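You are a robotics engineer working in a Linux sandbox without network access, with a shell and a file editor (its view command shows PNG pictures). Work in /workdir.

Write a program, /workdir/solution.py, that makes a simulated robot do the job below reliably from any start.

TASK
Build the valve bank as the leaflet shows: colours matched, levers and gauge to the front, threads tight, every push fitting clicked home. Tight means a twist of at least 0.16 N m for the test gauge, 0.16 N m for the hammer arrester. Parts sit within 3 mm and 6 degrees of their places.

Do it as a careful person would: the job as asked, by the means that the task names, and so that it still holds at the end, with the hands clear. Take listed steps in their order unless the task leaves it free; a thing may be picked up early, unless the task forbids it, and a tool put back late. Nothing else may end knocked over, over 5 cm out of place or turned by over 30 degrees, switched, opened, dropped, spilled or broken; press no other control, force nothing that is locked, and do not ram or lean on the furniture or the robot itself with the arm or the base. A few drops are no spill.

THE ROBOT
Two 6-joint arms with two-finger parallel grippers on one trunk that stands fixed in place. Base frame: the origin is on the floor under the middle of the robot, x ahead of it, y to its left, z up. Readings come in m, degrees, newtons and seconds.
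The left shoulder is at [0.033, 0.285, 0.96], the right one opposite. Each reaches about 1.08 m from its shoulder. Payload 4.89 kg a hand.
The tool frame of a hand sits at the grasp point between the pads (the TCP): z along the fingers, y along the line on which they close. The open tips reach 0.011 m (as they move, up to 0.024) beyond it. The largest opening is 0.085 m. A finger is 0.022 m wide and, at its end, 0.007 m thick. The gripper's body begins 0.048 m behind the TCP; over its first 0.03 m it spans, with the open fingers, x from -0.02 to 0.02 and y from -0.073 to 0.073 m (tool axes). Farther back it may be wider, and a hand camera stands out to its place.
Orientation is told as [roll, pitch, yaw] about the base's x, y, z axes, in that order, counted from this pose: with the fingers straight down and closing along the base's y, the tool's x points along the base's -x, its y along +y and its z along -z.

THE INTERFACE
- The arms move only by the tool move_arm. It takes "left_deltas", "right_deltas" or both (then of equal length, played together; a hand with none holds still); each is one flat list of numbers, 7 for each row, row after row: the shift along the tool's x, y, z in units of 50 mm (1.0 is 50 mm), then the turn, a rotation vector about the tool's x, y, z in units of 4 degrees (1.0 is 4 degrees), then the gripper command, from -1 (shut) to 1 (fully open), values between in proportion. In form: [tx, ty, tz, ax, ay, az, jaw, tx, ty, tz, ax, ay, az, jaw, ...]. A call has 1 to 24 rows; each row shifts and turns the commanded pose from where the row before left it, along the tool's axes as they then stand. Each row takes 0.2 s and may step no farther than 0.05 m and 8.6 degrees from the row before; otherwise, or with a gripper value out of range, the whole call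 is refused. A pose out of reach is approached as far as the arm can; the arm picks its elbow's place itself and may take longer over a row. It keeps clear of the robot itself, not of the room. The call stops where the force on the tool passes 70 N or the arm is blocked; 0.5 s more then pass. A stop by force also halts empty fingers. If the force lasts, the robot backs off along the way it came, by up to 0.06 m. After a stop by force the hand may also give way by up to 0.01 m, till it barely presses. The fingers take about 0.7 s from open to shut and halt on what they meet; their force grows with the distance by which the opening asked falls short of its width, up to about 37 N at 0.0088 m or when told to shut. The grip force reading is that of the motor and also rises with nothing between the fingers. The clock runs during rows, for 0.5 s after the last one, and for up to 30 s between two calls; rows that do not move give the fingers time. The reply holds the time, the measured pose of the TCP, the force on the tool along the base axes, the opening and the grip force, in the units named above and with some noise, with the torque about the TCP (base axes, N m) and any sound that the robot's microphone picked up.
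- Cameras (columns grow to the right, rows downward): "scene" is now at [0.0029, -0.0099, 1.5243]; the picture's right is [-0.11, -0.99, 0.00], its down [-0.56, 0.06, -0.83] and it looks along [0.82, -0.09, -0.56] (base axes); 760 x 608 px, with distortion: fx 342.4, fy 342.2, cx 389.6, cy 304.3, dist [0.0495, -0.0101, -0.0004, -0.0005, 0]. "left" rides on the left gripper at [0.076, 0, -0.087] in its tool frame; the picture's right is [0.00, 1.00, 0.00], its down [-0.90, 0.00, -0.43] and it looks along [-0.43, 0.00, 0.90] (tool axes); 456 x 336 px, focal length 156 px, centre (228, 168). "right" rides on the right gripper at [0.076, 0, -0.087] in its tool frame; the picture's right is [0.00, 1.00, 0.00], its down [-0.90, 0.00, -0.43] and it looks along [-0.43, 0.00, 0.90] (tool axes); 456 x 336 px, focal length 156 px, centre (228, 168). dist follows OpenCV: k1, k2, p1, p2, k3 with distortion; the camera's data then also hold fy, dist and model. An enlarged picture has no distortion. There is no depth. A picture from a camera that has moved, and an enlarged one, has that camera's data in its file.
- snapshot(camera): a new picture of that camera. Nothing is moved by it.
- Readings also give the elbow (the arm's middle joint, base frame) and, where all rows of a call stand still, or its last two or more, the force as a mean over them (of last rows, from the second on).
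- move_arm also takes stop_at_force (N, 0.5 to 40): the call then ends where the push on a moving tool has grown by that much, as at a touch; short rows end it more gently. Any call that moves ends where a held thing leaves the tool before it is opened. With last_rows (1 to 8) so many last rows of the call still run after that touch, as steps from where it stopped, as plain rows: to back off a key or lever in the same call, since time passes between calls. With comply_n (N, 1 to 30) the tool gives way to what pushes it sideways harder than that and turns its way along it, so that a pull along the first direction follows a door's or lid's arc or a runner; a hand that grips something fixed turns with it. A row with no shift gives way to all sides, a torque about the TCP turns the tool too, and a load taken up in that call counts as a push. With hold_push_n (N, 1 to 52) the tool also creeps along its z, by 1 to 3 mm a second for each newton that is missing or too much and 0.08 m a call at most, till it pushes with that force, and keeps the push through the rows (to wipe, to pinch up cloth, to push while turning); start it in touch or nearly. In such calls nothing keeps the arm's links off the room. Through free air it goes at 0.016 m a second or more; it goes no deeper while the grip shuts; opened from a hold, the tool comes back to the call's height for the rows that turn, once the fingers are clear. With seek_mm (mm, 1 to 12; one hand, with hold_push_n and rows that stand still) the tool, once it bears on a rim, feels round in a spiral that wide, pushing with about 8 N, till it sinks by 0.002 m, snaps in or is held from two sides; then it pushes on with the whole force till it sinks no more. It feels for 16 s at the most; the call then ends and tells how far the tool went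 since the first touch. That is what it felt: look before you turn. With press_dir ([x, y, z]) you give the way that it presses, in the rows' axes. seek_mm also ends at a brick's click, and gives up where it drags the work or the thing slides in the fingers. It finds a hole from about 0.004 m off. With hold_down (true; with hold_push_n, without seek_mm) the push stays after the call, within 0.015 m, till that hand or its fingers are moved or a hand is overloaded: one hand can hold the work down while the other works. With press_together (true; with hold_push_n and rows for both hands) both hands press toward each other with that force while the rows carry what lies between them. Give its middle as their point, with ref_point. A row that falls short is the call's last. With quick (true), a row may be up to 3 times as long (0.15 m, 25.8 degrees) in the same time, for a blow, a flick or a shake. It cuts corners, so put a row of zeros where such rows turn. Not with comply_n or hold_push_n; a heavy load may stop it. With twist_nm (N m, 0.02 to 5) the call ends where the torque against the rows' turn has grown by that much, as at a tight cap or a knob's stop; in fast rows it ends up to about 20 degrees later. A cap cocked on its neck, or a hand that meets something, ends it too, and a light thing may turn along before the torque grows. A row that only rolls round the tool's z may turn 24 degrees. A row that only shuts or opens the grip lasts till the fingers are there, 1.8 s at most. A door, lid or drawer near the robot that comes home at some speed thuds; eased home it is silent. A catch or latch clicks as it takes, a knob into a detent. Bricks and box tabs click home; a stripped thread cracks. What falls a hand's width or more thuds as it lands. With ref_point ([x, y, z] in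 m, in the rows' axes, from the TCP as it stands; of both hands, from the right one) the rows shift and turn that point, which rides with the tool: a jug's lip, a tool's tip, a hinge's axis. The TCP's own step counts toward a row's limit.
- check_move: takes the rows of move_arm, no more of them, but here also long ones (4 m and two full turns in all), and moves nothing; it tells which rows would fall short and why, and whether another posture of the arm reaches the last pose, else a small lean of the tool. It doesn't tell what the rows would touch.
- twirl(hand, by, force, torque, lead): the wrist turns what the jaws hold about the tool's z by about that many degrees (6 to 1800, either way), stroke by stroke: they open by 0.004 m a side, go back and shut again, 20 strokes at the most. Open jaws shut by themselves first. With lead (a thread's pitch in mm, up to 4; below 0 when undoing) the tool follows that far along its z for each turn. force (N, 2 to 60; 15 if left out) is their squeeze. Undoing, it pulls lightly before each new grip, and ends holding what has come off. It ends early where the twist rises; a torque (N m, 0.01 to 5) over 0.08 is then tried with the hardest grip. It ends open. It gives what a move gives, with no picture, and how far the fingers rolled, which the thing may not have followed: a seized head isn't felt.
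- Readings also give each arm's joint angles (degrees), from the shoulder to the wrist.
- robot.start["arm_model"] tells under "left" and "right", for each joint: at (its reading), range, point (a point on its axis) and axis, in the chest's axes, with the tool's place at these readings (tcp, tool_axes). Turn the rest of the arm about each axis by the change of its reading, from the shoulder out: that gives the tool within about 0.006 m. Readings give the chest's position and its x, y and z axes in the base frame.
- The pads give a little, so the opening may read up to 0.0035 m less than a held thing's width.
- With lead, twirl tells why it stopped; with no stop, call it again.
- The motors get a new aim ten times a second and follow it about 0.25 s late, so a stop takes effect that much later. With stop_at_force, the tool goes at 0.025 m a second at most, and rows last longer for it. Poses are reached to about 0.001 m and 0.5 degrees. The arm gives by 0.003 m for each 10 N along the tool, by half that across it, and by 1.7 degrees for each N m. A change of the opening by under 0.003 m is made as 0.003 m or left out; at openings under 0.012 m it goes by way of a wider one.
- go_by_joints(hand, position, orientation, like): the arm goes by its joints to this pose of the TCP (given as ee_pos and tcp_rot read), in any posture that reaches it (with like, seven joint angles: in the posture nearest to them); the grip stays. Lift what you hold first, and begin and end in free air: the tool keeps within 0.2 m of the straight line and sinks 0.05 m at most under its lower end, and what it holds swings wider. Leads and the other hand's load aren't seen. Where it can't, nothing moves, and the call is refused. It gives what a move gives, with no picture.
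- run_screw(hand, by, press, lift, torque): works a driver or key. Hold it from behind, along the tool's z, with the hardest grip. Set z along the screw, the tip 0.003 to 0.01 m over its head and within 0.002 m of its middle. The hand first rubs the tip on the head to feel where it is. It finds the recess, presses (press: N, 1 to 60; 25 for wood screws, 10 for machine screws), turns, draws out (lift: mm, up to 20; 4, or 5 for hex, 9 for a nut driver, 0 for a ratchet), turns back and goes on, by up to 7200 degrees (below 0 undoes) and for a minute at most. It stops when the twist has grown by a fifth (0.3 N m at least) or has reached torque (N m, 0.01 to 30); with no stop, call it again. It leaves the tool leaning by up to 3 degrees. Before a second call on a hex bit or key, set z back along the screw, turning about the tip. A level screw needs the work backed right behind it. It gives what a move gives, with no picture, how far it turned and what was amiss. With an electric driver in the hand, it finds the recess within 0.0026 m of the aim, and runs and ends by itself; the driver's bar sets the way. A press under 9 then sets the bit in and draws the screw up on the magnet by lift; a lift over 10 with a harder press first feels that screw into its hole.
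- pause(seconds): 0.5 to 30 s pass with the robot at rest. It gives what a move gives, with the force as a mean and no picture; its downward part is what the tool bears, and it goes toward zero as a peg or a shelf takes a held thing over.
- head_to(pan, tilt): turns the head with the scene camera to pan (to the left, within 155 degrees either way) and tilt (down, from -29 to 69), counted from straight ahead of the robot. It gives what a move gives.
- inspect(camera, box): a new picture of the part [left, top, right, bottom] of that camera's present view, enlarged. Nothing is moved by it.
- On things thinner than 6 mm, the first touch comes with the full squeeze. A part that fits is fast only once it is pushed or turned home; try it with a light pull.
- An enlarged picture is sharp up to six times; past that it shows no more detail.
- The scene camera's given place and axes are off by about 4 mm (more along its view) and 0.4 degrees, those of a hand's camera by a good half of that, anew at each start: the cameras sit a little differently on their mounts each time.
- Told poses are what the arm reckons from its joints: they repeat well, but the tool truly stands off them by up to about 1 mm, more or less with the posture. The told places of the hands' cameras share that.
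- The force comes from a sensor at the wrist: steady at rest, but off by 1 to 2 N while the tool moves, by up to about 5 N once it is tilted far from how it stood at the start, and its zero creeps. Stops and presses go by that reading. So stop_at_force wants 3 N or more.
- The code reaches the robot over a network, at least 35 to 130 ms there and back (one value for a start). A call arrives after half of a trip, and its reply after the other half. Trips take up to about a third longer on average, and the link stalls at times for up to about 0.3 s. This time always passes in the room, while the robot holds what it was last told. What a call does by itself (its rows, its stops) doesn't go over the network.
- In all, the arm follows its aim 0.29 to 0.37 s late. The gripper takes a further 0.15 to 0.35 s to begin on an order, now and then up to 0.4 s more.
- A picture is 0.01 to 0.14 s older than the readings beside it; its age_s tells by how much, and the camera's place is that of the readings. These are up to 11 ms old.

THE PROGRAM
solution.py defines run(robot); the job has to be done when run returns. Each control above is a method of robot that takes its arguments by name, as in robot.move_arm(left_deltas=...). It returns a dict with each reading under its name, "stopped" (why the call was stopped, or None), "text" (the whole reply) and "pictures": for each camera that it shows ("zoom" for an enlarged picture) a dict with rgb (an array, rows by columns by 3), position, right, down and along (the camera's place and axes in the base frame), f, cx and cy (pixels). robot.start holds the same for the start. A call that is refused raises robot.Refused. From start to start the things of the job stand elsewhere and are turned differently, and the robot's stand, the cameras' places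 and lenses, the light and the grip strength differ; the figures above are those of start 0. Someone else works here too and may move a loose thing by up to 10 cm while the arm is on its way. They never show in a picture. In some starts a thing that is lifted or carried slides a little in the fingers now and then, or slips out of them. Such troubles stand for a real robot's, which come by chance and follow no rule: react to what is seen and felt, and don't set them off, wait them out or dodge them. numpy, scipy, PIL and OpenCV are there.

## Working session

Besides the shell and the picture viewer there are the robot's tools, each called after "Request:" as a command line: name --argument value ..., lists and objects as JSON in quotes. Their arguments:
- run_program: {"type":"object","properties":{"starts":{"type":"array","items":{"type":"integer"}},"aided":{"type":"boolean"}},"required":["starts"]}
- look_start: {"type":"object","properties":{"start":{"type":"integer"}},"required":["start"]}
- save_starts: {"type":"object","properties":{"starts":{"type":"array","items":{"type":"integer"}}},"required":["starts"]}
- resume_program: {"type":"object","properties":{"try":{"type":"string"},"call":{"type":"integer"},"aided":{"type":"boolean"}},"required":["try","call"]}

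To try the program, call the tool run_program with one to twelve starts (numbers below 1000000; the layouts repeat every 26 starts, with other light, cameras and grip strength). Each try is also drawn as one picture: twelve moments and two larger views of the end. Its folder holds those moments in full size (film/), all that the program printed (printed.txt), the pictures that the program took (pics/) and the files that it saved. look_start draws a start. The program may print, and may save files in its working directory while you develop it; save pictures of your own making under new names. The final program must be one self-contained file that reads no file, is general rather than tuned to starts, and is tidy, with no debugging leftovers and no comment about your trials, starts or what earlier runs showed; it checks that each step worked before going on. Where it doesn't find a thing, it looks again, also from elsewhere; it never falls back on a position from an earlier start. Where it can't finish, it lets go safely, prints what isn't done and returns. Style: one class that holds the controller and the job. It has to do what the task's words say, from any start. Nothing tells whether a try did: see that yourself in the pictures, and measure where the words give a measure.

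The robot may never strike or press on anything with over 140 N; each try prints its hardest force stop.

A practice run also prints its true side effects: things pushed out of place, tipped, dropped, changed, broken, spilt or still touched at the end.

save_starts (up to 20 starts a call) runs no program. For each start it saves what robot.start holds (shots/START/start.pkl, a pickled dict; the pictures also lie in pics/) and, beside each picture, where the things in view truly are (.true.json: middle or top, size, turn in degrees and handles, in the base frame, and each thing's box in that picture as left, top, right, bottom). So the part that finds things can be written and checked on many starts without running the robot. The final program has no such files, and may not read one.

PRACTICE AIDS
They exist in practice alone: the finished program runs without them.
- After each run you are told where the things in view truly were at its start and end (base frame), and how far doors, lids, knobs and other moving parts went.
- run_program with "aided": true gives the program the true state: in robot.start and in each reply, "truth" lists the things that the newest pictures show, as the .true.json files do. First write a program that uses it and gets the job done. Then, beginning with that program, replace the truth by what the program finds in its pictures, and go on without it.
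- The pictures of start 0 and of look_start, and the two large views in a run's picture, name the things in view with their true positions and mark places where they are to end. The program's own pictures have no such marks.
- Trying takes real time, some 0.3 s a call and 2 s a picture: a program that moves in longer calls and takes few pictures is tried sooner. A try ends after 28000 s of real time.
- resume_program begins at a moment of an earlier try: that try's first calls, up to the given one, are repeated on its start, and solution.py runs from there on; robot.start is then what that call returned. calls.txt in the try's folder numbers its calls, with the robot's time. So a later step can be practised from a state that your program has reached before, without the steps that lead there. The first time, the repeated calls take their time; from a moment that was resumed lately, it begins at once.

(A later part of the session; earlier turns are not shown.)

```bash
cd /workdir/dev; ls; wc -l p*.py; cat build.sh; cat p7*.py
```

```text
base0.py
build.sh
crude.py
e1.py
ed.py
lg.sh
lib.py
mont.py
p1_geom.py
p2_arm.py
p3_see.py
p4_parts.py
p5_find.py
p6_plan.py
p7_robot.py
p8_dev.py
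shapefit.py
sheet.py
show.py
t1.py
t10.py
t11.py
t11b.py
t12.py
t13.py
t14.py
t15.py
t16.py
t17.py
t18.py
t19.py
t2.py
t20.py
t21.py
t2b.py
t3.py
t4.py
t5.py
t6.py
t7.py
t8.py
t9.py
u1.py
u2.py
x1.txt
xp.py
  191 p1_geom.py
  106 p2_arm.py
  169 p3_see.py
   91 p4_parts.py
  287 p5_find.py
  321 p6_plan.py
  554 p7_robot.py
  314 p8_dev.py
 2033 total
#!/bin/bash
# usage: build.sh [final] ["extra python line" ...]
cd /workdir/dev
if [ "$1" = final ]; then cat p1_geom.py p2_arm.py p3_see.py p4_parts.py p5_find.py p6_plan.py p7_robot.py > ../solution.py
else cat p1_geom.py p2_arm.py p3_see.py p4_parts.py p5_find.py p6_plan.py p7_robot.py p8_dev.py > ../solution.py; for l in "$@"; do echo "$l" >> ../solution.py; done; fi
python3 -m py_compile ../solution.py && wc -l ../solution.py


# ---------------------------------------------------------------- the robot and its job

PARTS = [seat.name for step in leaflet_steps(np.eye(4)) for seat in step]
CAMERA_PLAY = {"scene": [4, 4, 6, 0.4, 0.4, 0.4], **dict.fromkeys(HANDS, [2.5, 2.5, 3, 0.25, 0.25, 0.25])}
GIVE = 0.5 * MM  # how far the arm yields to a newton along the tool


class Trouble(Exception):
    """A step did not turn out as it should."""


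class Defeat(Exception):
    """The job can't be finished."""


class ValveBank:
    """Drives the robot and builds the valve bank."""

    def __init__(self, robot):
        self.robot, self.readings, self.snapped = robot, robot.start, False
        self.opening, self.held = dict.fromkeys(HANDS, FULL_OPENING), dict.fromkeys(HANDS)
        self.aim, self.rests = {hand: self.pose(hand) for hand in HANDS}, dict.fromkeys(HANDS, 1)
        self.cameras = {name: Record(mount=np.eye(4), grey=None, play=CAMERA_PLAY[name], wide=picture)
                        for name, picture in robot.start["pictures"].items()}
        for hand in HANDS:
            self.cameras[hand].place = inverse(self.pose(hand)) @ told_pose(self.cameras[hand].wide)
        self.site, self.steps, self.vain_searches, self.attempt = None, [], 0, None
        self.fixtures, self.loose, self.last_seen, self.shifted = [], [], {}, set()

    # -------- readings

    def pose(self, hand):
        axes = Rotation.from_euler("xyz", self.readings[f"{hand}_tcp_rot"], degrees=True).as_matrix()
        return frame(self.readings[f"{hand}_ee_pos"], axes @ DOWN)

    def force(self, hand):
        return np.array(self.readings.get(f"{hand}_mean force", self.readings[f"{hand}_force"]))

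    def twist(self, hand):
        return self.readings[f"{hand}_moment"][2]

    def width(self, hand):
        return self.readings[f"{hand}_gripper_width"]

    # -------- what is where

    def built(self):
        return [seat for step in self.steps for seat in step if seat.state != "empty"]

    def in_hand(self, hand):
        part = self.held[hand]
        return [placed(part.name, part.body, self.pose(hand) @ inverse(part.grasp.pose))] if part else []

    def standing(self, but=None):
        """Everything that stands on the table."""
        return [thing for thing in self.fixtures + self.built() + self.loose if thing is not but]

    def obstacles(self, hand, but=None):
        """Everything that a hand has to keep clear of."""
        partner = other(hand)
        arm = placed(partner, gripper(round(self.width(partner) / MM)), self.pose(partner))
        return self.standing(but) + [arm] + self.in_hand(partner)

    def missing(self):
        """The names of the parts whose whereabouts are unknown."""
        known = Counter(part.name for part in self.built() + self.loose + list(filter(None, self.held.values())))
        return list((Counter(PARTS) - known).elements())

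    # -------- moving

    def call(self, control, **arguments):
        try:
            self.readings = getattr(self.robot, control)(**arguments)
        except self.robot.Refused as refusal:
            raise Trouble(f"{control} was refused: {refusal}") from refusal
        self.snapped |= any(sound in str(self.readings.get("heard")) for sound in ("snap", "click"))

    def play(self, paths, **options):
        """Move each hand through its list of poses. Gives the reason if the move was stopped."""
        count, stopped = max(map(len, paths.values())), None
        for first in range(0, count, 24):
            rows, ends = {}, {}
            for hand, path in paths.items():
                poses = [self.aim[hand]] + (path + path[-1:] * (count - len(path)))[first:first + 24]
                jaw, ends[hand] = 2 * min(1, self.opening[hand] / FULL_OPENING) - 1, poses[-1]
                rows[f"{hand}_deltas"] = np.ravel([[*(inverse(a) @ b)[:3, 3] / 0.05, *rotation_between(a, b) / 4, jaw]
                                                   for a, b in zip(poses, poses[1:])]).tolist()
            self.call("move_arm", **rows, **options)
            self.aim.update(ends)
            stopped = self.readings["stopped"]
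            for hand in paths if stopped or "hold_push_n" in options else ():
                self.aim[hand], self.rests[hand] = self.pose(hand), 0
            self.mind_grips()
            if stopped:
                break
        return stopped

    def mind_grips(self):
        for hand, part in self.held.items():
            if part and self.width(hand) < 5 * MM:
                self.last_seen[part.name] = middle_of(self.in_hand(hand)[0])
                self.held[hand] = None
                raise Trouble(f"the {part.name} slipped out of the fingers")

    def reckon(self, hand):
        """A hand in free air comes to rest round about its aim, so each rest tells more of where that aim is."""
        self.rests[hand] = 1 if differ(self.aim[hand], self.pose(hand), 2.5 * MM, 1.5) else self.rests[hand] + 1
        self.aim[hand] = blend(self.aim[hand], self.pose(hand), max(0.3, 1 / self.rests[hand]))

    def glide(self, hand, goal, pace=0.02, **options):
        """Move a hand in a straight line. Gives the reason if the move was stopped."""
        return self.play({hand: line(self.aim[hand], goal, pace)}, **options)

    def settle(self, hand, goal, reach=0.02):
        """Bring a hand to a near pose, exactly so for the point that lies reach beyond its TCP."""
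        for _ in range(3):
            if self.play({hand: line(self.aim[hand], goal, 0.015) + [goal]}):
                raise Trouble(f"the {hand} hand was stopped near its goal")
            self.reckon(hand)
            if not differ(self.pose(hand) @ shift(z=reach), goal @ shift(z=reach), 0.9 * MM, 0.9):
                return

    def travel(self, hand, goal, opening=FULL_OPENING):
        """Move a hand to a far pose, round whatever is in the way. Empty fingers take this opening."""
        part = self.held[hand]
        if not part:
            self.opening[hand] = opening
        span = self.width(hand) if part else opening
        path = way_to(hand, self.aim[hand], goal, span, self.obstacles(hand), part)
        if path is None:
            raise Trouble(f"the {hand} hand has no clear way")
        if self.play({hand: path}):
            raise Trouble(f"the {hand} hand was stopped on its way")
        self.reckon(hand)

    def park(self, *hands):
        """Take hands out of the way of each other and of the head's view."""
        for hand in hands:
            goal = frame((0.45, 0.41 * SIDE[hand], 1.3), DOWN)
            if np.linalg.norm(self.pose(hand)[:3, 3] - goal[:3, 3]) > 0.03:
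                self.travel(hand, goal)

    def set_fingers(self, hand, opening):
        self.opening[hand] = opening
        self.play({hand: [self.aim[hand]]})

    def let_go(self, hand, opening, back):
        """Open the fingers and draw the hand back."""
        self.held[hand] = None
        self.set_fingers(hand, opening)
        if self.glide(hand, frame(back) @ self.aim[hand]):
            raise Trouble(f"the {hand} hand was stopped as it drew back")
        self.reckon(hand)

    # -------- looking

    def enlargement(self, name, spot, radius):
        """A picture of one camera that shows this far to either side of a spot."""
        wide = self.cameras[name].wide
        eye = self.pose(name) @ self.cameras[name].place if name in HANDS else told_pose(wide)
        x, y, z = carry(inverse(eye), spot)
        size = np.array(wide["rgb"].shape[1::-1])
        half = size / 2 * np.clip(2 * wide["f"] * radius / z / size[0], 1 / 6, 1)
        middle = np.clip([wide["cx"] + wide["f"] * x / z, wide["cy"] + wide["f"] * y / z], half, size - half)
        box = np.round([*middle - half, *middle + half]).astype(int).tolist()
        return self.robot.inspect(camera=name, box=box)["pictures"]["zoom"]

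    def glance(self, name, spot, radius):
        """A view round a spot, blind where the robot itself shows."""
        view = make_view(self.enlargement(name, spot, radius), self.cameras[name])
        for hand in HANDS:
            shade(view.blind, view, gripper(round(self.width(hand) / MM)).solids, self.pose(hand), 3)
        return view

    def overview(self, pan=0, tilt=42):
        """The head's view of the whole table, with both hands parked."""
        self.park(*HANDS)
        self.call("head_to", pan=pan, tilt=tilt)
        self.cameras["scene"].wide = self.robot.snapshot(camera="scene")["pictures"]["scene"]
        tiles = [self.enlargement("scene", (0.815, y, 0.76), 0.29) for y in (0.44, 0.09, -0.24, -0.56)]
        return make_view(joined(tiles), self.cameras["scene"])

    def worktop(self, spot=None, radius=9):
        """The corners of the patch of the table round a spot on which things may be."""
        middle = np.zeros(3) if spot is None else carry(inverse(self.site), spot)
        corners = [middle + radius * heading(a) for a in range(0, 360, 45)]
        return carry(self.site, np.clip(corners, (-0.19, -0.59, 0), (0.42, 0.59, 0)))

    def find_manifold(self):
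        """Find the manifold and, by it, how each camera sits on its mount. Gives the head's view."""
        ahead = np.array([(x, y, TABLE) for x in (0.6, 1.1) for y in (-0.6, 0.6)])
        for pan, tilt in ((0, 42), (8, 38), (-8, 46)):
            overview = self.overview(pan, tilt)
            rough = search("manifold", MANIFOLD, [overview], [], ahead)
            if rough and rough.trust > 0.5:
                break
        else:
            raise Trouble("the manifold was not found")
        views = []
        for roll, height in ((-110, 0.19), (0, 0.16), (110, 0.19)):
            goals = {h: rolled(h, carry(rough.pose, (-0.01, 0.15 * SIDE[h], height)), -Z, roll) for h in HANDS}
            if self.play({h: route(h, self.aim[h], goals[h]) + [goals[h]] * 2 for h in HANDS}):
                raise Trouble("the hands were stopped over the manifold")
            views += [self.glance(h, carry(rough.pose, (-0.01, 0.12 * SIDE[h], 0.03)), 0.18) for h in HANDS]
        guesses = [shift(x * MM, y * MM) @ rough.pose for x, y in itertools.product((-16, -8, 0, 8, 16), repeat=2)]
        pose = max((fit(MANIFOLD, g, views, [20, 20, 0.01, 0.01, 0.01, 3], (6, 4, 3)) for g in guesses), key=lambda f: f[1])[0]
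        pose, _ = calibrate(MANIFOLD, pose, views, (7, 6, 5, 4, 3, 2, 1.5))
        overview.camera.mount = inverse(overview.told) @ pose @ inverse(rough.pose) @ overview.told
        self.site, confirmed = calibrate(MANIFOLD, pose, [overview] + views, (3, 2, 2, 1.5, 1, 0.8))
        if np.median(confirmed) < 0.4:
            raise Trouble("the cameras don't agree on the manifold")
        bare = carry(self.site, [(x, y, 0) for x in (-0.16, -0.13, -0.1, -0.08, 0.09, 0.11) for y in np.arange(-0.45, 0.2, 0.01)])
        for camera in self.cameras.values():
            camera.grey = np.median(np.vstack([tones_at(v, bare) for v in [overview] + views if v.camera is camera]), axis=0)
        overview.paints = {}
        return overview

    def survey(self, view):
        """Note the boards and the leaflet, and add the missing parts that the head's view shows. Gives those parts."""
        self.fixtures = [placed("manifold", MANIFOLD, self.site), placed("wall", WALL, self.site)]
        for name, body in (("rack", RACK), ("holder", HOLDER), ("leaflet", LEAFLET)):
            self.fixtures += filter(None, [find_fixture(name, body, view, self.fixtures + self.built(), self.worktop())])
        found = find_parts(self.missing(), [view], self.standing(), self.worktop())
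        self.loose += found
        return found

    def examine(self, spot, radius=0.07):
        """Look at a patch of the table from two sides and take stock of the parts on it."""
        hands = sorted(HANDS, key=lambda h: np.linalg.norm(shoulder(h) - spot))
        plans = ((h, lookouts(h, self.cameras[h].place, spot, self.standing())) for h in hands)
        hand, poses = next(((h, poses) for h, poses in plans if len(poses) == 2), (None, None))
        if hand is None:
            return
        self.park(other(hand))
        views = []
        for pose in poses[::1 if posture(hand, self.pose(hand)).roll < 0 else -1]:
            self.travel(hand, pose)
            views.append(self.glance(hand, spot, radius + 0.025))

        def apart(part):
            return np.linalg.norm((middle_of(part) - spot)[:2])

        expected = [part for part in self.loose if apart(part) < radius]
        self.loose = [part for part in self.loose if apart(part) >= radius]
        found = find_parts(self.missing(), views, self.standing(), self.worktop(spot, radius), expected, least=0.75)
        self.loose += found
        for part in expected:
            self.last_seen[part.name] = middle_of(part)
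            free = all(gap(part.body, part.pose, t.body, t.pose) > -2 * MM for t in found)
            if apart(part) > radius / 2 and free and part.name in self.missing():
                self.loose.append(part)

    def find_missing(self):
        """Search for the missing parts with the head, and then patch by patch with the hands' cameras."""
        for part in self.survey(self.overview()):
            self.examine(middle_of(part))
        spots = list(carry(self.site, [(x, y, 0.02) for x in (-0.1, 0.06, 0.22) for y in np.linspace(-0.5, 0.5, 7)]))
        rack = next((middle_of(t) for t in self.fixtures if t.name == "rack"), self.site[:3, 3])
        while spots and self.missing():
            likely = self.last_seen.get(self.missing()[0], rack)
            spots.sort(key=lambda spot: np.linalg.norm(spot - likely))
            self.examine(spots.pop(0), 0.115)
        self.vain_searches += bool(self.missing())
        if self.vain_searches > 2:
            raise Defeat(f"the {self.missing()[0]} can't be found")

    def locate(self, name):
        """A loose part of this name, freshly seen from close by."""
        for _ in range(4):
            if not any(part.name == name for part in self.loose):
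                self.find_missing()
            spot = next((middle_of(part) for part in self.loose if part.name == name), None)
< truncated lines 337-342 >
...eturn part
            if self.missing():
                self.find_missing()
        raise Trouble(f"the {name} was not found")

    def look_at_held(self, hand, views, offset=np.eye(4)):
        """Measure how a part sits in the fingers. Tells whether it has stayed about where it was in them."""
        part, tool = self.held[hand], offset @ self.pose(hand)
        before, pads, fits = part.grasp.pose, tip_reach(self.width(hand)) - 0.01, []
        for x, z, pitch in itertools.product((0, -4, 4, -8, 8), (0, -4, 4, 8), (0, -10, 10)):
            guess = tool @ shift(x * MM, 0, pads + z * MM) @ turn(Y, pitch) @ shift(z=-pads) @ inverse(before)
            pose, confirmed = fit(part.body, guess, views, [2, 2, 2, 3, 3, 3], (3, 2, 1.3, 0.8))
            fits.append((confirmed - 0.05 * any((x, z, pitch)), pose))
        pose, confirmed = fit(part.body, max(fits, key=lambda f: f[0])[1], views, [1, 1, 1, 1.5, 1.5, 1.5], (1, 0.8, 0.7))
        if confirmed < 0.3:
            self.put_aside(hand)
            raise Trouble(f"the {part.name} could not be made out in the hand")
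        part.grasp.pose = inverse(unspun(part.name, pose, tool @ inverse(before))) @ tool
        return not differ(before, part.grasp.pose, 3 * MM, 4)

    def look_at_bank(self, hand, spot, but=None):
        """Views of a spot on the bank by a hand and by the head, made to agree on where the bank is.
        Also gives the shift from where the hand is told to be to where it stands against the bank."""
        views = [self.glance(hand, spot, 0.075), self.glance("scene", spot, 0.1)]
        bank = self.fixtures[:1] + [seat for seat in self.built() if seat is not but]
        shifts = [register(view, bank, self.in_hand(hand) + [but] * bool(but)) for view in views]
        return views, shifts[0]

    # -------- taking, passing on and laying down

    def take(self, hand, part, grasp, goal):
        """Go in from the standoff and shut the fingers on a part."""
        self.settle(hand, goal @ shift(z=-STANDOFF + 0.01))
        self.glide(hand, goal, stop_at_force=5)
        if (inverse(goal) @ self.pose(hand))[2, 3] < -2 * MM:
            self.glide(hand, goal @ shift(z=-STANDOFF))
            raise Trouble(f"the fingers met something at the {part.name}")
        opening = self.opening[hand]
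        self.set_fingers(hand, 0)
        if abs(self.width(hand) - grasp.width) > 4 * MM:
            self.let_go(hand, opening, -STANDOFF * goal[:3, 2])
            raise Trouble(f"the fingers did not shut properly on the {part.name}")
        self.held[hand] = Record(name=part.name, body=part.body, grasp=Record(pose=grasp.pose, width=grasp.width, cost=0))

    def pick(self, stance, part):
        hand, self.attempt = stance.hand, stance.grasp
        self.park(other(hand))
        self.travel(hand, stance.tool @ shift(z=-STANDOFF), stance.opening)
        view = self.glance(hand, middle_of(part), 0.06)
        part.pose, confirmed = fit(part.body, part.pose, [view], [2, 2, 0.4, 0.5, 0.5, 2], blockers=self.standing(part))
        if confirmed < 0.4:
            raise Trouble(f"the {part.name} is no longer where it was")
        self.take(hand, part, stance.grasp, part.pose @ stance.twin @ stance.grasp.pose)
        self.loose = [thing for thing in self.loose if thing is not part]
        if self.glide(hand, shift(z=STANDOFF) @ self.aim[hand], 0.01):
            raise Trouble(f"the {part.name} did not come up freely")

    def hand_over(self, link):
        """Pass the held part to the hand and grasp of a link."""
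        taker, giver, place = link.hand, link.before.hand, link.meeting.place
        part, self.attempt = self.held[giver], link.grasp
        self.park(taker)
        self.travel(giver, place.tool)
        self.travel(taker, place.taker @ shift(z=-STANDOFF), link.grasp.width + 0.014)
        if self.look_at_held(giver, [self.glance(hand, middle_of(self.in_hand(giver)[0]), 0.06) for hand in HANDS]):
            self.take(taker, part, link.grasp, self.in_hand(giver)[0].pose @ link.meeting.twin @ link.grasp.pose)
            self.let_go(giver, part.grasp.width + 0.014, -0.06 * self.pose(giver)[:3, 2])

    def put_aside(self, hand):
        """Lay the held part down on a free spot in front of the manifold."""
        part = self.held[hand]
        options = set_downs(hand, part, self.site, self.standing())
        stance = easiest(options, self.standing())
        if stance is None:
            stance = Record(tool=rolled(hand, carry(self.site, (-0.12, 0, 0.07)), -Z, 0), opening=FULL_OPENING, back=Z)
        self.park(other(hand))
        self.travel(hand, shift(z=HOVER) @ stance.tool)
        self.glide(hand, shift(z=-0.05) @ stance.tool, stop_at_force=4)
        self.loose += self.in_hand(hand)
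        self.let_go(hand, stance.opening, STANDOFF * stance.back)

    def move_aside(self, part):
        """Take a part from where it is to a free spot, if it can be picked up. Tells whether it could."""
        stance = easiest(picks_of(part), self.standing(part))
        if stance:
            self.pick(stance, part)
            self.put_aside(stance.hand)
        return stance is not None

    def fetch_early(self):
        """Bring forward the small parts that would be hard to get at once the bank stands before them."""
        bank = self.fixtures + [seat for step in self.steps[:4] for seat in step]
        for spot in [middle_of(part) for part in self.loose if part.name in ("cover", "stop")
                     and getattr(easiest(picks_of(part), bank), "cost", np.inf) > 2.5]:
            self.examine(spot)
            for part in [t for t in self.loose if t.name in ("cover", "stop") and np.linalg.norm(middle_of(t) - spot) < 0.02]:
                self.move_aside(part)

    def fetch(self, seat):
        """Pick a part up for a seat, or else make that possible by moving it or its nearest neighbour."""
        part = self.locate(seat.name)
        links = links_of(plan_chain(picks_of(part), seat, self.site[:3, 3], self.standing(part)))
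        roundabout = len(links) > 1 and part.pose[2, 2] > 0.9 and seat.joint == "push" and id(seat) not in self.shifted
        if links and not roundabout:
            return self.pick(links[0].pick, part)
        self.shifted.add(id(seat))
        near = [t for t in self.loose if gap(t.body, t.pose, part.body, part.pose) < 0.03]
        if not any(map(self.move_aside, sorted(near, key=lambda t: np.linalg.norm(middle_of(t) - middle_of(part))))):
            raise Trouble(f"the {seat.name} can't be picked up")

    # -------- fitting

    def mount(self, stance, seat):
        """Bring the held part over its seat, line it up by sight and put it in."""
        hand, part = stance.hand, self.held[stance.hand]
        part.grasp.pose = stance.twin @ part.grasp.pose
        self.park(other(hand))
        self.travel(hand, shift(z=seat.travel + HOVER) @ stance.tool)
        views, offset = self.look_at_bank(hand, carry(seat.pose, (seat.travel + HOVER / 2) * Z))
        if not self.look_at_held(hand, views, offset):
            return
        home = inverse(offset) @ seat.pose @ part.grasp.pose
        self.settle(hand, shift(z=seat.travel + 2.5 * MM) @ home, -part.grasp.pose[2, 3] / home[2, 2])
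        rest = self.force(hand)
        self.snapped = False
        self.glide(hand, shift(z=-2 * MM) @ home, 0.004, stop_at_force=4)
        if self.pose(hand)[2, 3] - home[2, 3] > seat.travel - 3 * MM:
            self.glide(hand, shift(z=seat.travel + HOVER) @ home)
            raise Trouble(f"the {seat.name} landed on the rim of its seat")
        if seat.joint == "screw":
            self.screw_in(hand, seat, home)
        else:
            self.push_in(hand, home, rest, 45 if seat.clicks else 8)
        seat.state, seat.fast = "set", self.snapped or not seat.clicks or seat.joint == "screw"
        self.let_go(hand, stance.opening, (seat.travel + HOVER) * Z)

    def push_in(self, hand, home, rest, limit):
        """Push down in small steps, yielding sideways, till something snaps, the fingers slide or the force is at its limit."""
        for _ in range(24):
            load, left = self.force(hand) - rest, self.pose(hand)[2, 3] - home[2, 3]
            if self.snapped and left < 2 * MM or left < -3 * MM or load[2] > limit:
                break
            self.play({hand: [frame([*load[:2] * GIVE / 4, -2.4 * MM]) @ self.aim[hand]]})
        self.glide(hand, shift(z=max(0, self.force(hand)[2] - rest[2] - 2) * GIVE) @ self.aim[hand])

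    def screw_in(self, hand, seat, home):
        """Turn a part in by half turns till the twist rises, then in small steps till it is tight."""
        start = aimed([*seat.pose[:2, 3], home[2, 3] + 2 * MM], -Z, home[:3, 0])
        rest, turned, tightening = self.twist(hand), 0, 0
        for _ in range(70):
            if turned > (188 if tightening else 90):
                part, self.held[hand] = self.held[hand], None
                self.set_fingers(hand, 2 * part.body.half[1] + 0.022)
                self.play({hand: [self.aim[hand] @ turn(Z, -a) for a in np.linspace(20, 180, 9)]})
                turned = turned - 180 if tightening else 0
                self.settle(hand, wound(seat, start, turned))
                self.set_fingers(hand, 0)
                self.held[hand] = part
            if tightening:
                before = self.twist(hand) - rest
                self.play({hand: [wound(seat, self.aim[hand], 2 if before < 0.25 else 1)]})
                tightening += 1
                if before > 0.14 and self.twist(hand) - rest > min(before + 0.14, 0.6) or tightening > 40:
                    break
            else:
                stroke = [wound(seat, self.aim[hand], a) for a in np.linspace(0, 180, 23)[1:]]
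                tightening = int(bool(self.play({hand: stroke}, hold_push_n=4, twist_nm=0.12)))
            turned = (rotation_between(start, self.pose(hand))[2] + 45) % 360 - 45
        if self.twist(hand) - rest < 0.2:
            raise Trouble(f"the {seat.name} did not come tight")

    def press(self, seat):
        """Push a part home from above with the fingertips."""
        top, opening = seat.body.corners[:, 2].max(), 0.012 if kind_of(seat.name) == "valve" else 0
        grasps = [Record(pose=grasp_at(top, azimuth, tilt, tip_reach(opening)), width=opening)
                  for azimuth in range(0, 360, 30) for tilt in spread(0, 8, 16)]
        options = [s for hand in HANDS for grasp in grasps for s in stances(hand, grasp, seat, "push")]
        for stance in options:
            stance.cost += angle(stance.tool[:3, 2], -Z) / 4
        stance = easiest(options, self.standing(seat))
        if stance is None:
            raise Trouble(f"no hand can press on the {seat.name}")
        hand = stance.hand
        self.park(other(hand))
        self.travel(hand, shift(z=seat.travel + 0.01) @ stance.tool, opening)
        self.settle(hand, shift(z=seat.travel) @ stance.tool)
        rest, self.snapped = self.force(hand), False
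        self.glide(hand, shift(z=-4 * MM) @ stance.tool, 0.004, stop_at_force=4)
        self.push_in(hand, stance.tool, rest, 55)
        seat.fast = True
        self.let_go(hand, opening, STANDOFF * Z)
        self.set_fingers(hand, FULL_OPENING)

    def check(self, seat):
        """See whether a part sits home in its seat, and press it in if it doesn't yet."""
        hand = min(HANDS, key=lambda h: np.linalg.norm(self.pose(h)[:3, 3] - seat.pose[:3, 3]))
        views, _ = self.look_at_bank(hand, middle_of(seat), seat)
        guesses = [shift(z=rise) @ seat.pose for rise in np.arange(0, min(seat.travel, 0.02), 2.5 * MM)]
        pose, confirmed = max((fit(seat.body, g, views, [1, 1, 2, 2, 2, 8], blockers=self.standing(seat)) for g in guesses),
                              key=lambda f: f[1])
        if confirmed < 0.3:
            seat.state = "empty"
            raise Trouble(f"the {seat.name} is not on its seat")
        if seat.joint == "push" and seat.clicks and (not seat.fast or pose[2, 3] - seat.pose[2, 3] > 1.2 * MM):
            return self.press(seat)
        if differ(seat.pose, unspun(seat.name, pose, seat.pose), 2.5 * MM, 5):
            raise Trouble(f"the {seat.name} sits askew")
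        seat.state = "done"

    # -------- the job

    def advance(self, seat):
        """Do the next thing that brings a seat nearer to being filled."""
        hand = next((h for h in HANDS if self.held[h]), None)
        if seat.state == "set":
            return self.check(seat)
        if hand is None:
            return self.fetch(seat)
        holding = Record(hand=hand, grasp=self.held[hand].grasp, cost=0)
        wanted = self.held[hand].name == seat.name
        links = links_of(plan_chain([holding], seat, self.site[:3, 3], self.standing())) if wanted else []
        if not links:
            self.put_aside(hand)
        elif len(links) > 1:
            self.hand_over(links[1])
        else:
            self.mount(links[0].stance, seat)

    def complete(self, step):
        """Fill the seats of a step, beginning with parts that stand upright. A seat that gives trouble waits its turn."""
        upright = {part.name for part in self.loose if part.pose[2, 2] > 0.9}
        queue = sorted(step, key=lambda seat: seat.name not in upright)
        for _ in range(20 + 10 * len(step)):
            queue = [seat for seat in queue if seat.state != "done"]
            if not queue:
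                return
            try:
                self.attempt = None
                self.advance(queue[0])
            except Trouble as trouble:
                print(f"Trying again, as {trouble}.")
                queue[0].failed_grasps += filter(None, [self.attempt])
                if queue[0].state == "empty" and not any(self.held.values()):
                    queue.append(queue.pop(0))
        raise Trouble(f"the {queue[0].name} could not be fitted")

    def build(self):
        try:
            overview = self.find_manifold()
            self.steps = leaflet_steps(self.site)
            self.survey(overview)
            if self.missing():
                self.find_missing()
            self.fetch_early()
            for step in self.steps:
                self.complete(step)
        except (Trouble, Defeat) as trouble:
            print(f"Giving up, as {trouble}.")
        self.withdraw()
        undone = [seat.name for step in self.steps for seat in step if seat.state != "done"] if self.steps else PARTS
        print(f"Not done: {', '.join(undone)}." if undone else "The valve bank is built.")

    def withdraw(self):
        """Lay down whatever is still held and take the hands away."""
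        for hand in HANDS:
            try:
                if self.held[hand]:
                    self.put_aside(hand)
                self.park(hand)
            except Trouble as trouble:
                print(f"The {hand} hand could not withdraw, as {trouble}.")


def run(robot):
    ValveBank(robot).build()
```

```bash
cd /workdir/dev; sed -n 245,275p p7_robot.py; cat p1_geom.py
```

```text
        expected = [part for part in self.loose if apart(part) < radius]
        self.loose = [part for part in self.loose if apart(part) >= radius]
        found = find_parts(self.missing(), views, self.standing(), self.worktop(spot, radius), expected, least=0.75)
        self.loose += found
        for part in expected:
            self.last_seen[part.name] = middle_of(part)
            free = all(gap(part.body, part.pose, t.body, t.pose) > -2 * MM for t in found)
            if apart(part) > radius / 2 and free and part.name in self.missing():
                self.loose.append(part)

    def find_missing(self):
        """Search for the missing parts with the head, and then patch by patch with the hands' cameras."""
        for part in self.survey(self.overview()):
            self.examine(middle_of(part))
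        spots = list(carry(self.site, [(x, y, 0.02) for x in (-0.1, 0.06, 0.22) for y in np.linspace(-0.5, 0.5, 7)]))
        rack = next((middle_of(t) for t in self.fixtures if t.name == "rack"), self.site[:3, 3])
        while spots and self.missing():
            likely = self.last_seen.get(self.missing()[0], rack)
            spots.sort(key=lambda spot: np.linalg.norm(spot - likely))
            self.examine(spots.pop(0), 0.115)
        self.vain_searches += bool(self.missing())
        if self.vain_searches > 2:
            raise Defeat(f"the {self.missing()[0]} can't be found")

    def locate(self, name):
        """A loose part of this name, freshly seen from close by."""
        for _ in range(4):
            if not any(part.name == name for part in self.loose):
                self.find_missing()
            spot = next((middle_of(part) for part in self.loose if part.name == name), None)
            if spot is None:
import functools
import heapq
import itertools
from collections import Counter
from types import SimpleNamespace as Record

import cv2
import numpy as np
from scipy.spatial.transform import Rotation

MM = 0.001
X, Y, Z = np.eye(3)


# ---------------------------------------------------------------- frames

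def unit(v):
    v = np.asarray(v, float)
    return v / np.maximum(np.linalg.norm(v, axis=-1, keepdims=True), 1e-12)


def dot(a, b):
    return (a * b).sum(-1)


def frame(origin=(0, 0, 0), axes=np.eye(3)):
    """A 4 x 4 pose from its origin and the matrix of its axes."""
    pose = np.eye(4)
    pose[:3, :3], pose[:3, 3] = axes, origin
    return pose


def shift(x=0.0, y=0.0, z=0.0):
    return frame((x, y, z))


def turn(axis, degrees):
    return frame(axes=Rotation.from_rotvec(unit(axis) * np.radians(degrees)).as_matrix())


def nudge(step):
    """The pose of a shift (m) and a rotation vector (radians)."""
    return frame(step[:3], cv2.Rodrigues(np.array(step[3:6], float))[0])


def inverse(pose):
    return frame(-pose[:3, :3].T @ pose[:3, 3], pose[:3, :3].T)


def carry(pose, points):
    return np.asarray(points, float) @ pose[:3, :3].T + pose[:3, 3]


def aimed(origin, z, x):
    """The pose whose z axis is given and whose x axis is as near as can be to x."""
    z = unit(z)
    y = unit(np.cross(z, x))
    return frame(origin, np.column_stack([np.cross(y, z), y, z]))


def heading(degrees):
    return np.array([np.cos(np.radians(degrees)), np.sin(np.radians(degrees)), 0.0])


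def angle(a, b):
    return np.degrees(np.arccos(np.clip(unit(a) @ unit(b), -1, 1)))


def rotation_between(a, b):
    """Rotation vector, in a's axes and in degrees, that turns pose a to pose b."""
    return Rotation.from_matrix(a[:3, :3].T @ b[:3, :3]).as_rotvec(degrees=True)


def blend(a, b, share):
    """The pose that lies a share of the way from pose a to pose b."""
    spin = np.radians(rotation_between(a, b)) * share
    return frame(a[:3, 3] * (1 - share) + b[:3, 3] * share, a[:3, :3]) @ nudge([0, 0, 0, *spin])


def differ(a, b, distance, degrees):
    """Whether two poses are farther apart than a distance or an angle."""
    return np.linalg.norm(a[:3, 3] - b[:3, 3]) > distance or np.linalg.norm(rotation_between(a, b)) > degrees


# ---------------------------------------------------------------- shapes made of convex solids

def solid(paint, z0, z1, r0, r1=None, sides=24, at=np.eye(4), rims=(True, True), stretch=(1, 1)):
    """A prism or frustum about z, given in mm, with its face planes and its edges."""
    turns = (np.arange(sides) + 0.5) * 2 * np.pi / sides
    ring = np.column_stack([np.cos(turns) * stretch[0], np.sin(turns) * stretch[1]])
    low = carry(at, np.column_stack([ring * r0, np.full(sides, z0)]) * MM)
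    high = carry(at, np.column_stack([ring * (r0 if r1 is None else r1), np.full(sides, z1)]) * MM)
    low_next, high_next = np.roll(low, -1, 0), np.roll(high, -1, 0)
    flanks = unit(np.cross(low_next - low, high - low))
    up = np.tile(at[:3, 2], (sides, 1))
    normals = np.vstack([flanks, -up[:1], up[:1]])
    corners = np.vstack([low, high])
    return Record(paint=paint, corners=corners, normals=normals, middle=corners.mean(0),
                  radius=np.linalg.norm(corners - corners.mean(0), axis=1).max(),
                  offsets=(normals * np.vstack([low, low[:1], high[:1]])).sum(1),
                  a=np.vstack([low, low, high]), b=np.vstack([high, low_next, high_next]),
                  face1=np.vstack([flanks] * 3), face2=np.vstack([np.roll(flanks, 1, 0), -up, up]),
                  sharp=np.repeat([sides <= 6, *rims], sides),
                  usable=np.repeat([True, *rims], sides))


def block(paint, xs, ys, zs, at=np.eye(4)):
    half = (xs[1] - xs[0]) / 2, (ys[1] - ys[0]) / 2
    return solid(paint, *zs, np.sqrt(2), sides=4, stretch=half,
                 at=at @ shift(np.mean(xs) * MM, np.mean(ys) * MM))


def lathe(paint, profile, at=np.eye(4)):
    """The solids of a turned part whose profile is a list of (height, radius)."""
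    slopes = [np.degrees(np.arctan2(r1 - r0, z1 - z0)) for (z0, r0), (z1, r1) in zip(profile, profile[1:])]
    rims = [True] + [abs(a - b) > 30 for a, b in zip(slopes, slopes[1:])] + [True]
    return [solid(paint, z0, z1, r0, r1, at=at, rims=rims[i:i + 2])
            for i, ((z0, r0), (z1, r1)) in enumerate(zip(profile, profile[1:]))]


def mouth(z, radius, up=True, at=np.eye(4)):
    """The opening of a bore, as a thin disc on an end face."""
    z0, z1 = (z - 0.1, z + 0.02) if up else (z - 0.02, z + 0.1)
    return solid("bore", z0, z1, radius, at=at, rims=(not up, up))


def shape(*solids):
    merged = {key: np.concatenate([getattr(s, key) for s in solids])
              for key in ("corners", "a", "b", "face1", "face2", "sharp", "usable")}
    lengths = np.linalg.norm(merged["b"] - merged["a"], axis=1)
    beads = [np.linspace(a, b, 2 + int(n / (7 * MM))) for a, b, n in zip(merged["a"], merged["b"], lengths)]
    beads = np.vstack(beads + [s.middle for s in solids])
    beads = beads[np.unique(np.round(beads / (3 * MM)), axis=0, return_index=True)[1]]
    low, high = merged["corners"].min(0), merged["corners"].max(0)
    return Record(solids=solids, beads=beads, middle=(low + high) / 2, half=(high - low) / 2, **merged,
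                  normals=np.vstack([s.normals for s in solids]), offsets=np.concatenate([s.offsets for s in solids]),
                  first_planes=np.cumsum([0] + [len(s.offsets) for s in solids[:-1]]))


def placed(name, body, pose):
    return Record(name=name, body=body, pose=pose)


def middle_of(thing):
    return carry(thing.pose, thing.body.middle)


def hides(body, points, eye):
    """Which points a shape hides from an eye, all in the shape's frame."""
    hidden = np.zeros(len(points), bool)
    ways = unit(eye - points)
    for s in body.solids:
        near = np.flatnonzero(np.linalg.norm(np.cross(ways, s.middle - eye), axis=1) < s.radius)
        if len(near):
            room = s.offsets - 0.15 * MM - points[near] @ s.normals.T
            rate = (eye - points[near]) @ s.normals.T
            cut = room / np.where(np.abs(rate) < 1e-12, 1e-12, rate)
            hidden[near] |= np.where(rate < 0, cut, 0).max(1) < np.where(rate >= 0, cut, 1).min(1)
    return hidden


def outline(body, eye, spacing):
    """Points on the edges that show from an eye, and the edge of each."""
    front1 = (body.face1 * (eye - body.a)).sum(1) > 0
    front2 = (body.face2 * (eye - body.a)).sum(1) > 0
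    edges = np.flatnonzero(body.usable & ((front1 != front2) | (body.sharp & front1)))
    counts = np.maximum(1, np.round(np.linalg.norm(body.b - body.a, axis=1)[edges] / spacing)).astype(int)
    edge = np.repeat(edges, counts)
    along = (np.arange(len(edge)) - np.repeat(np.cumsum(counts) - counts, counts) + 0.5) / np.repeat(counts, counts)
    points = body.a[edge] + (body.b - body.a)[edge] * along[:, None]
    seen = ~hides(body, points, eye)
    return points[seen], edge[seen]


def clearance(body, points):
    """For each point its distance from the shape (a lower bound; negative inside)."""
    return np.maximum.reduceat(points @ body.normals.T - body.offsets, body.first_planes, axis=1).min(1)


def gap(first, first_pose, second, second_pose, enough=0.03):
    """About how far two placed shapes are apart, up to a distance that is enough."""
    least = enough
    relative = inverse(first_pose) @ second_pose
    apart = np.abs(carry(relative, second.middle) - first.middle) - first.half - np.abs(relative[:3, :3]) @ second.half
    if apart.max() > enough:
        return enough
    for body, points in ((first, carry(relative, second.beads)), (second, carry(inverse(relative), first.beads))):
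        points = points[(np.abs(points - body.middle) < body.half + least).all(1)]
        if len(points):
            least = min(least, clearance(body, points).min())
    return least
```

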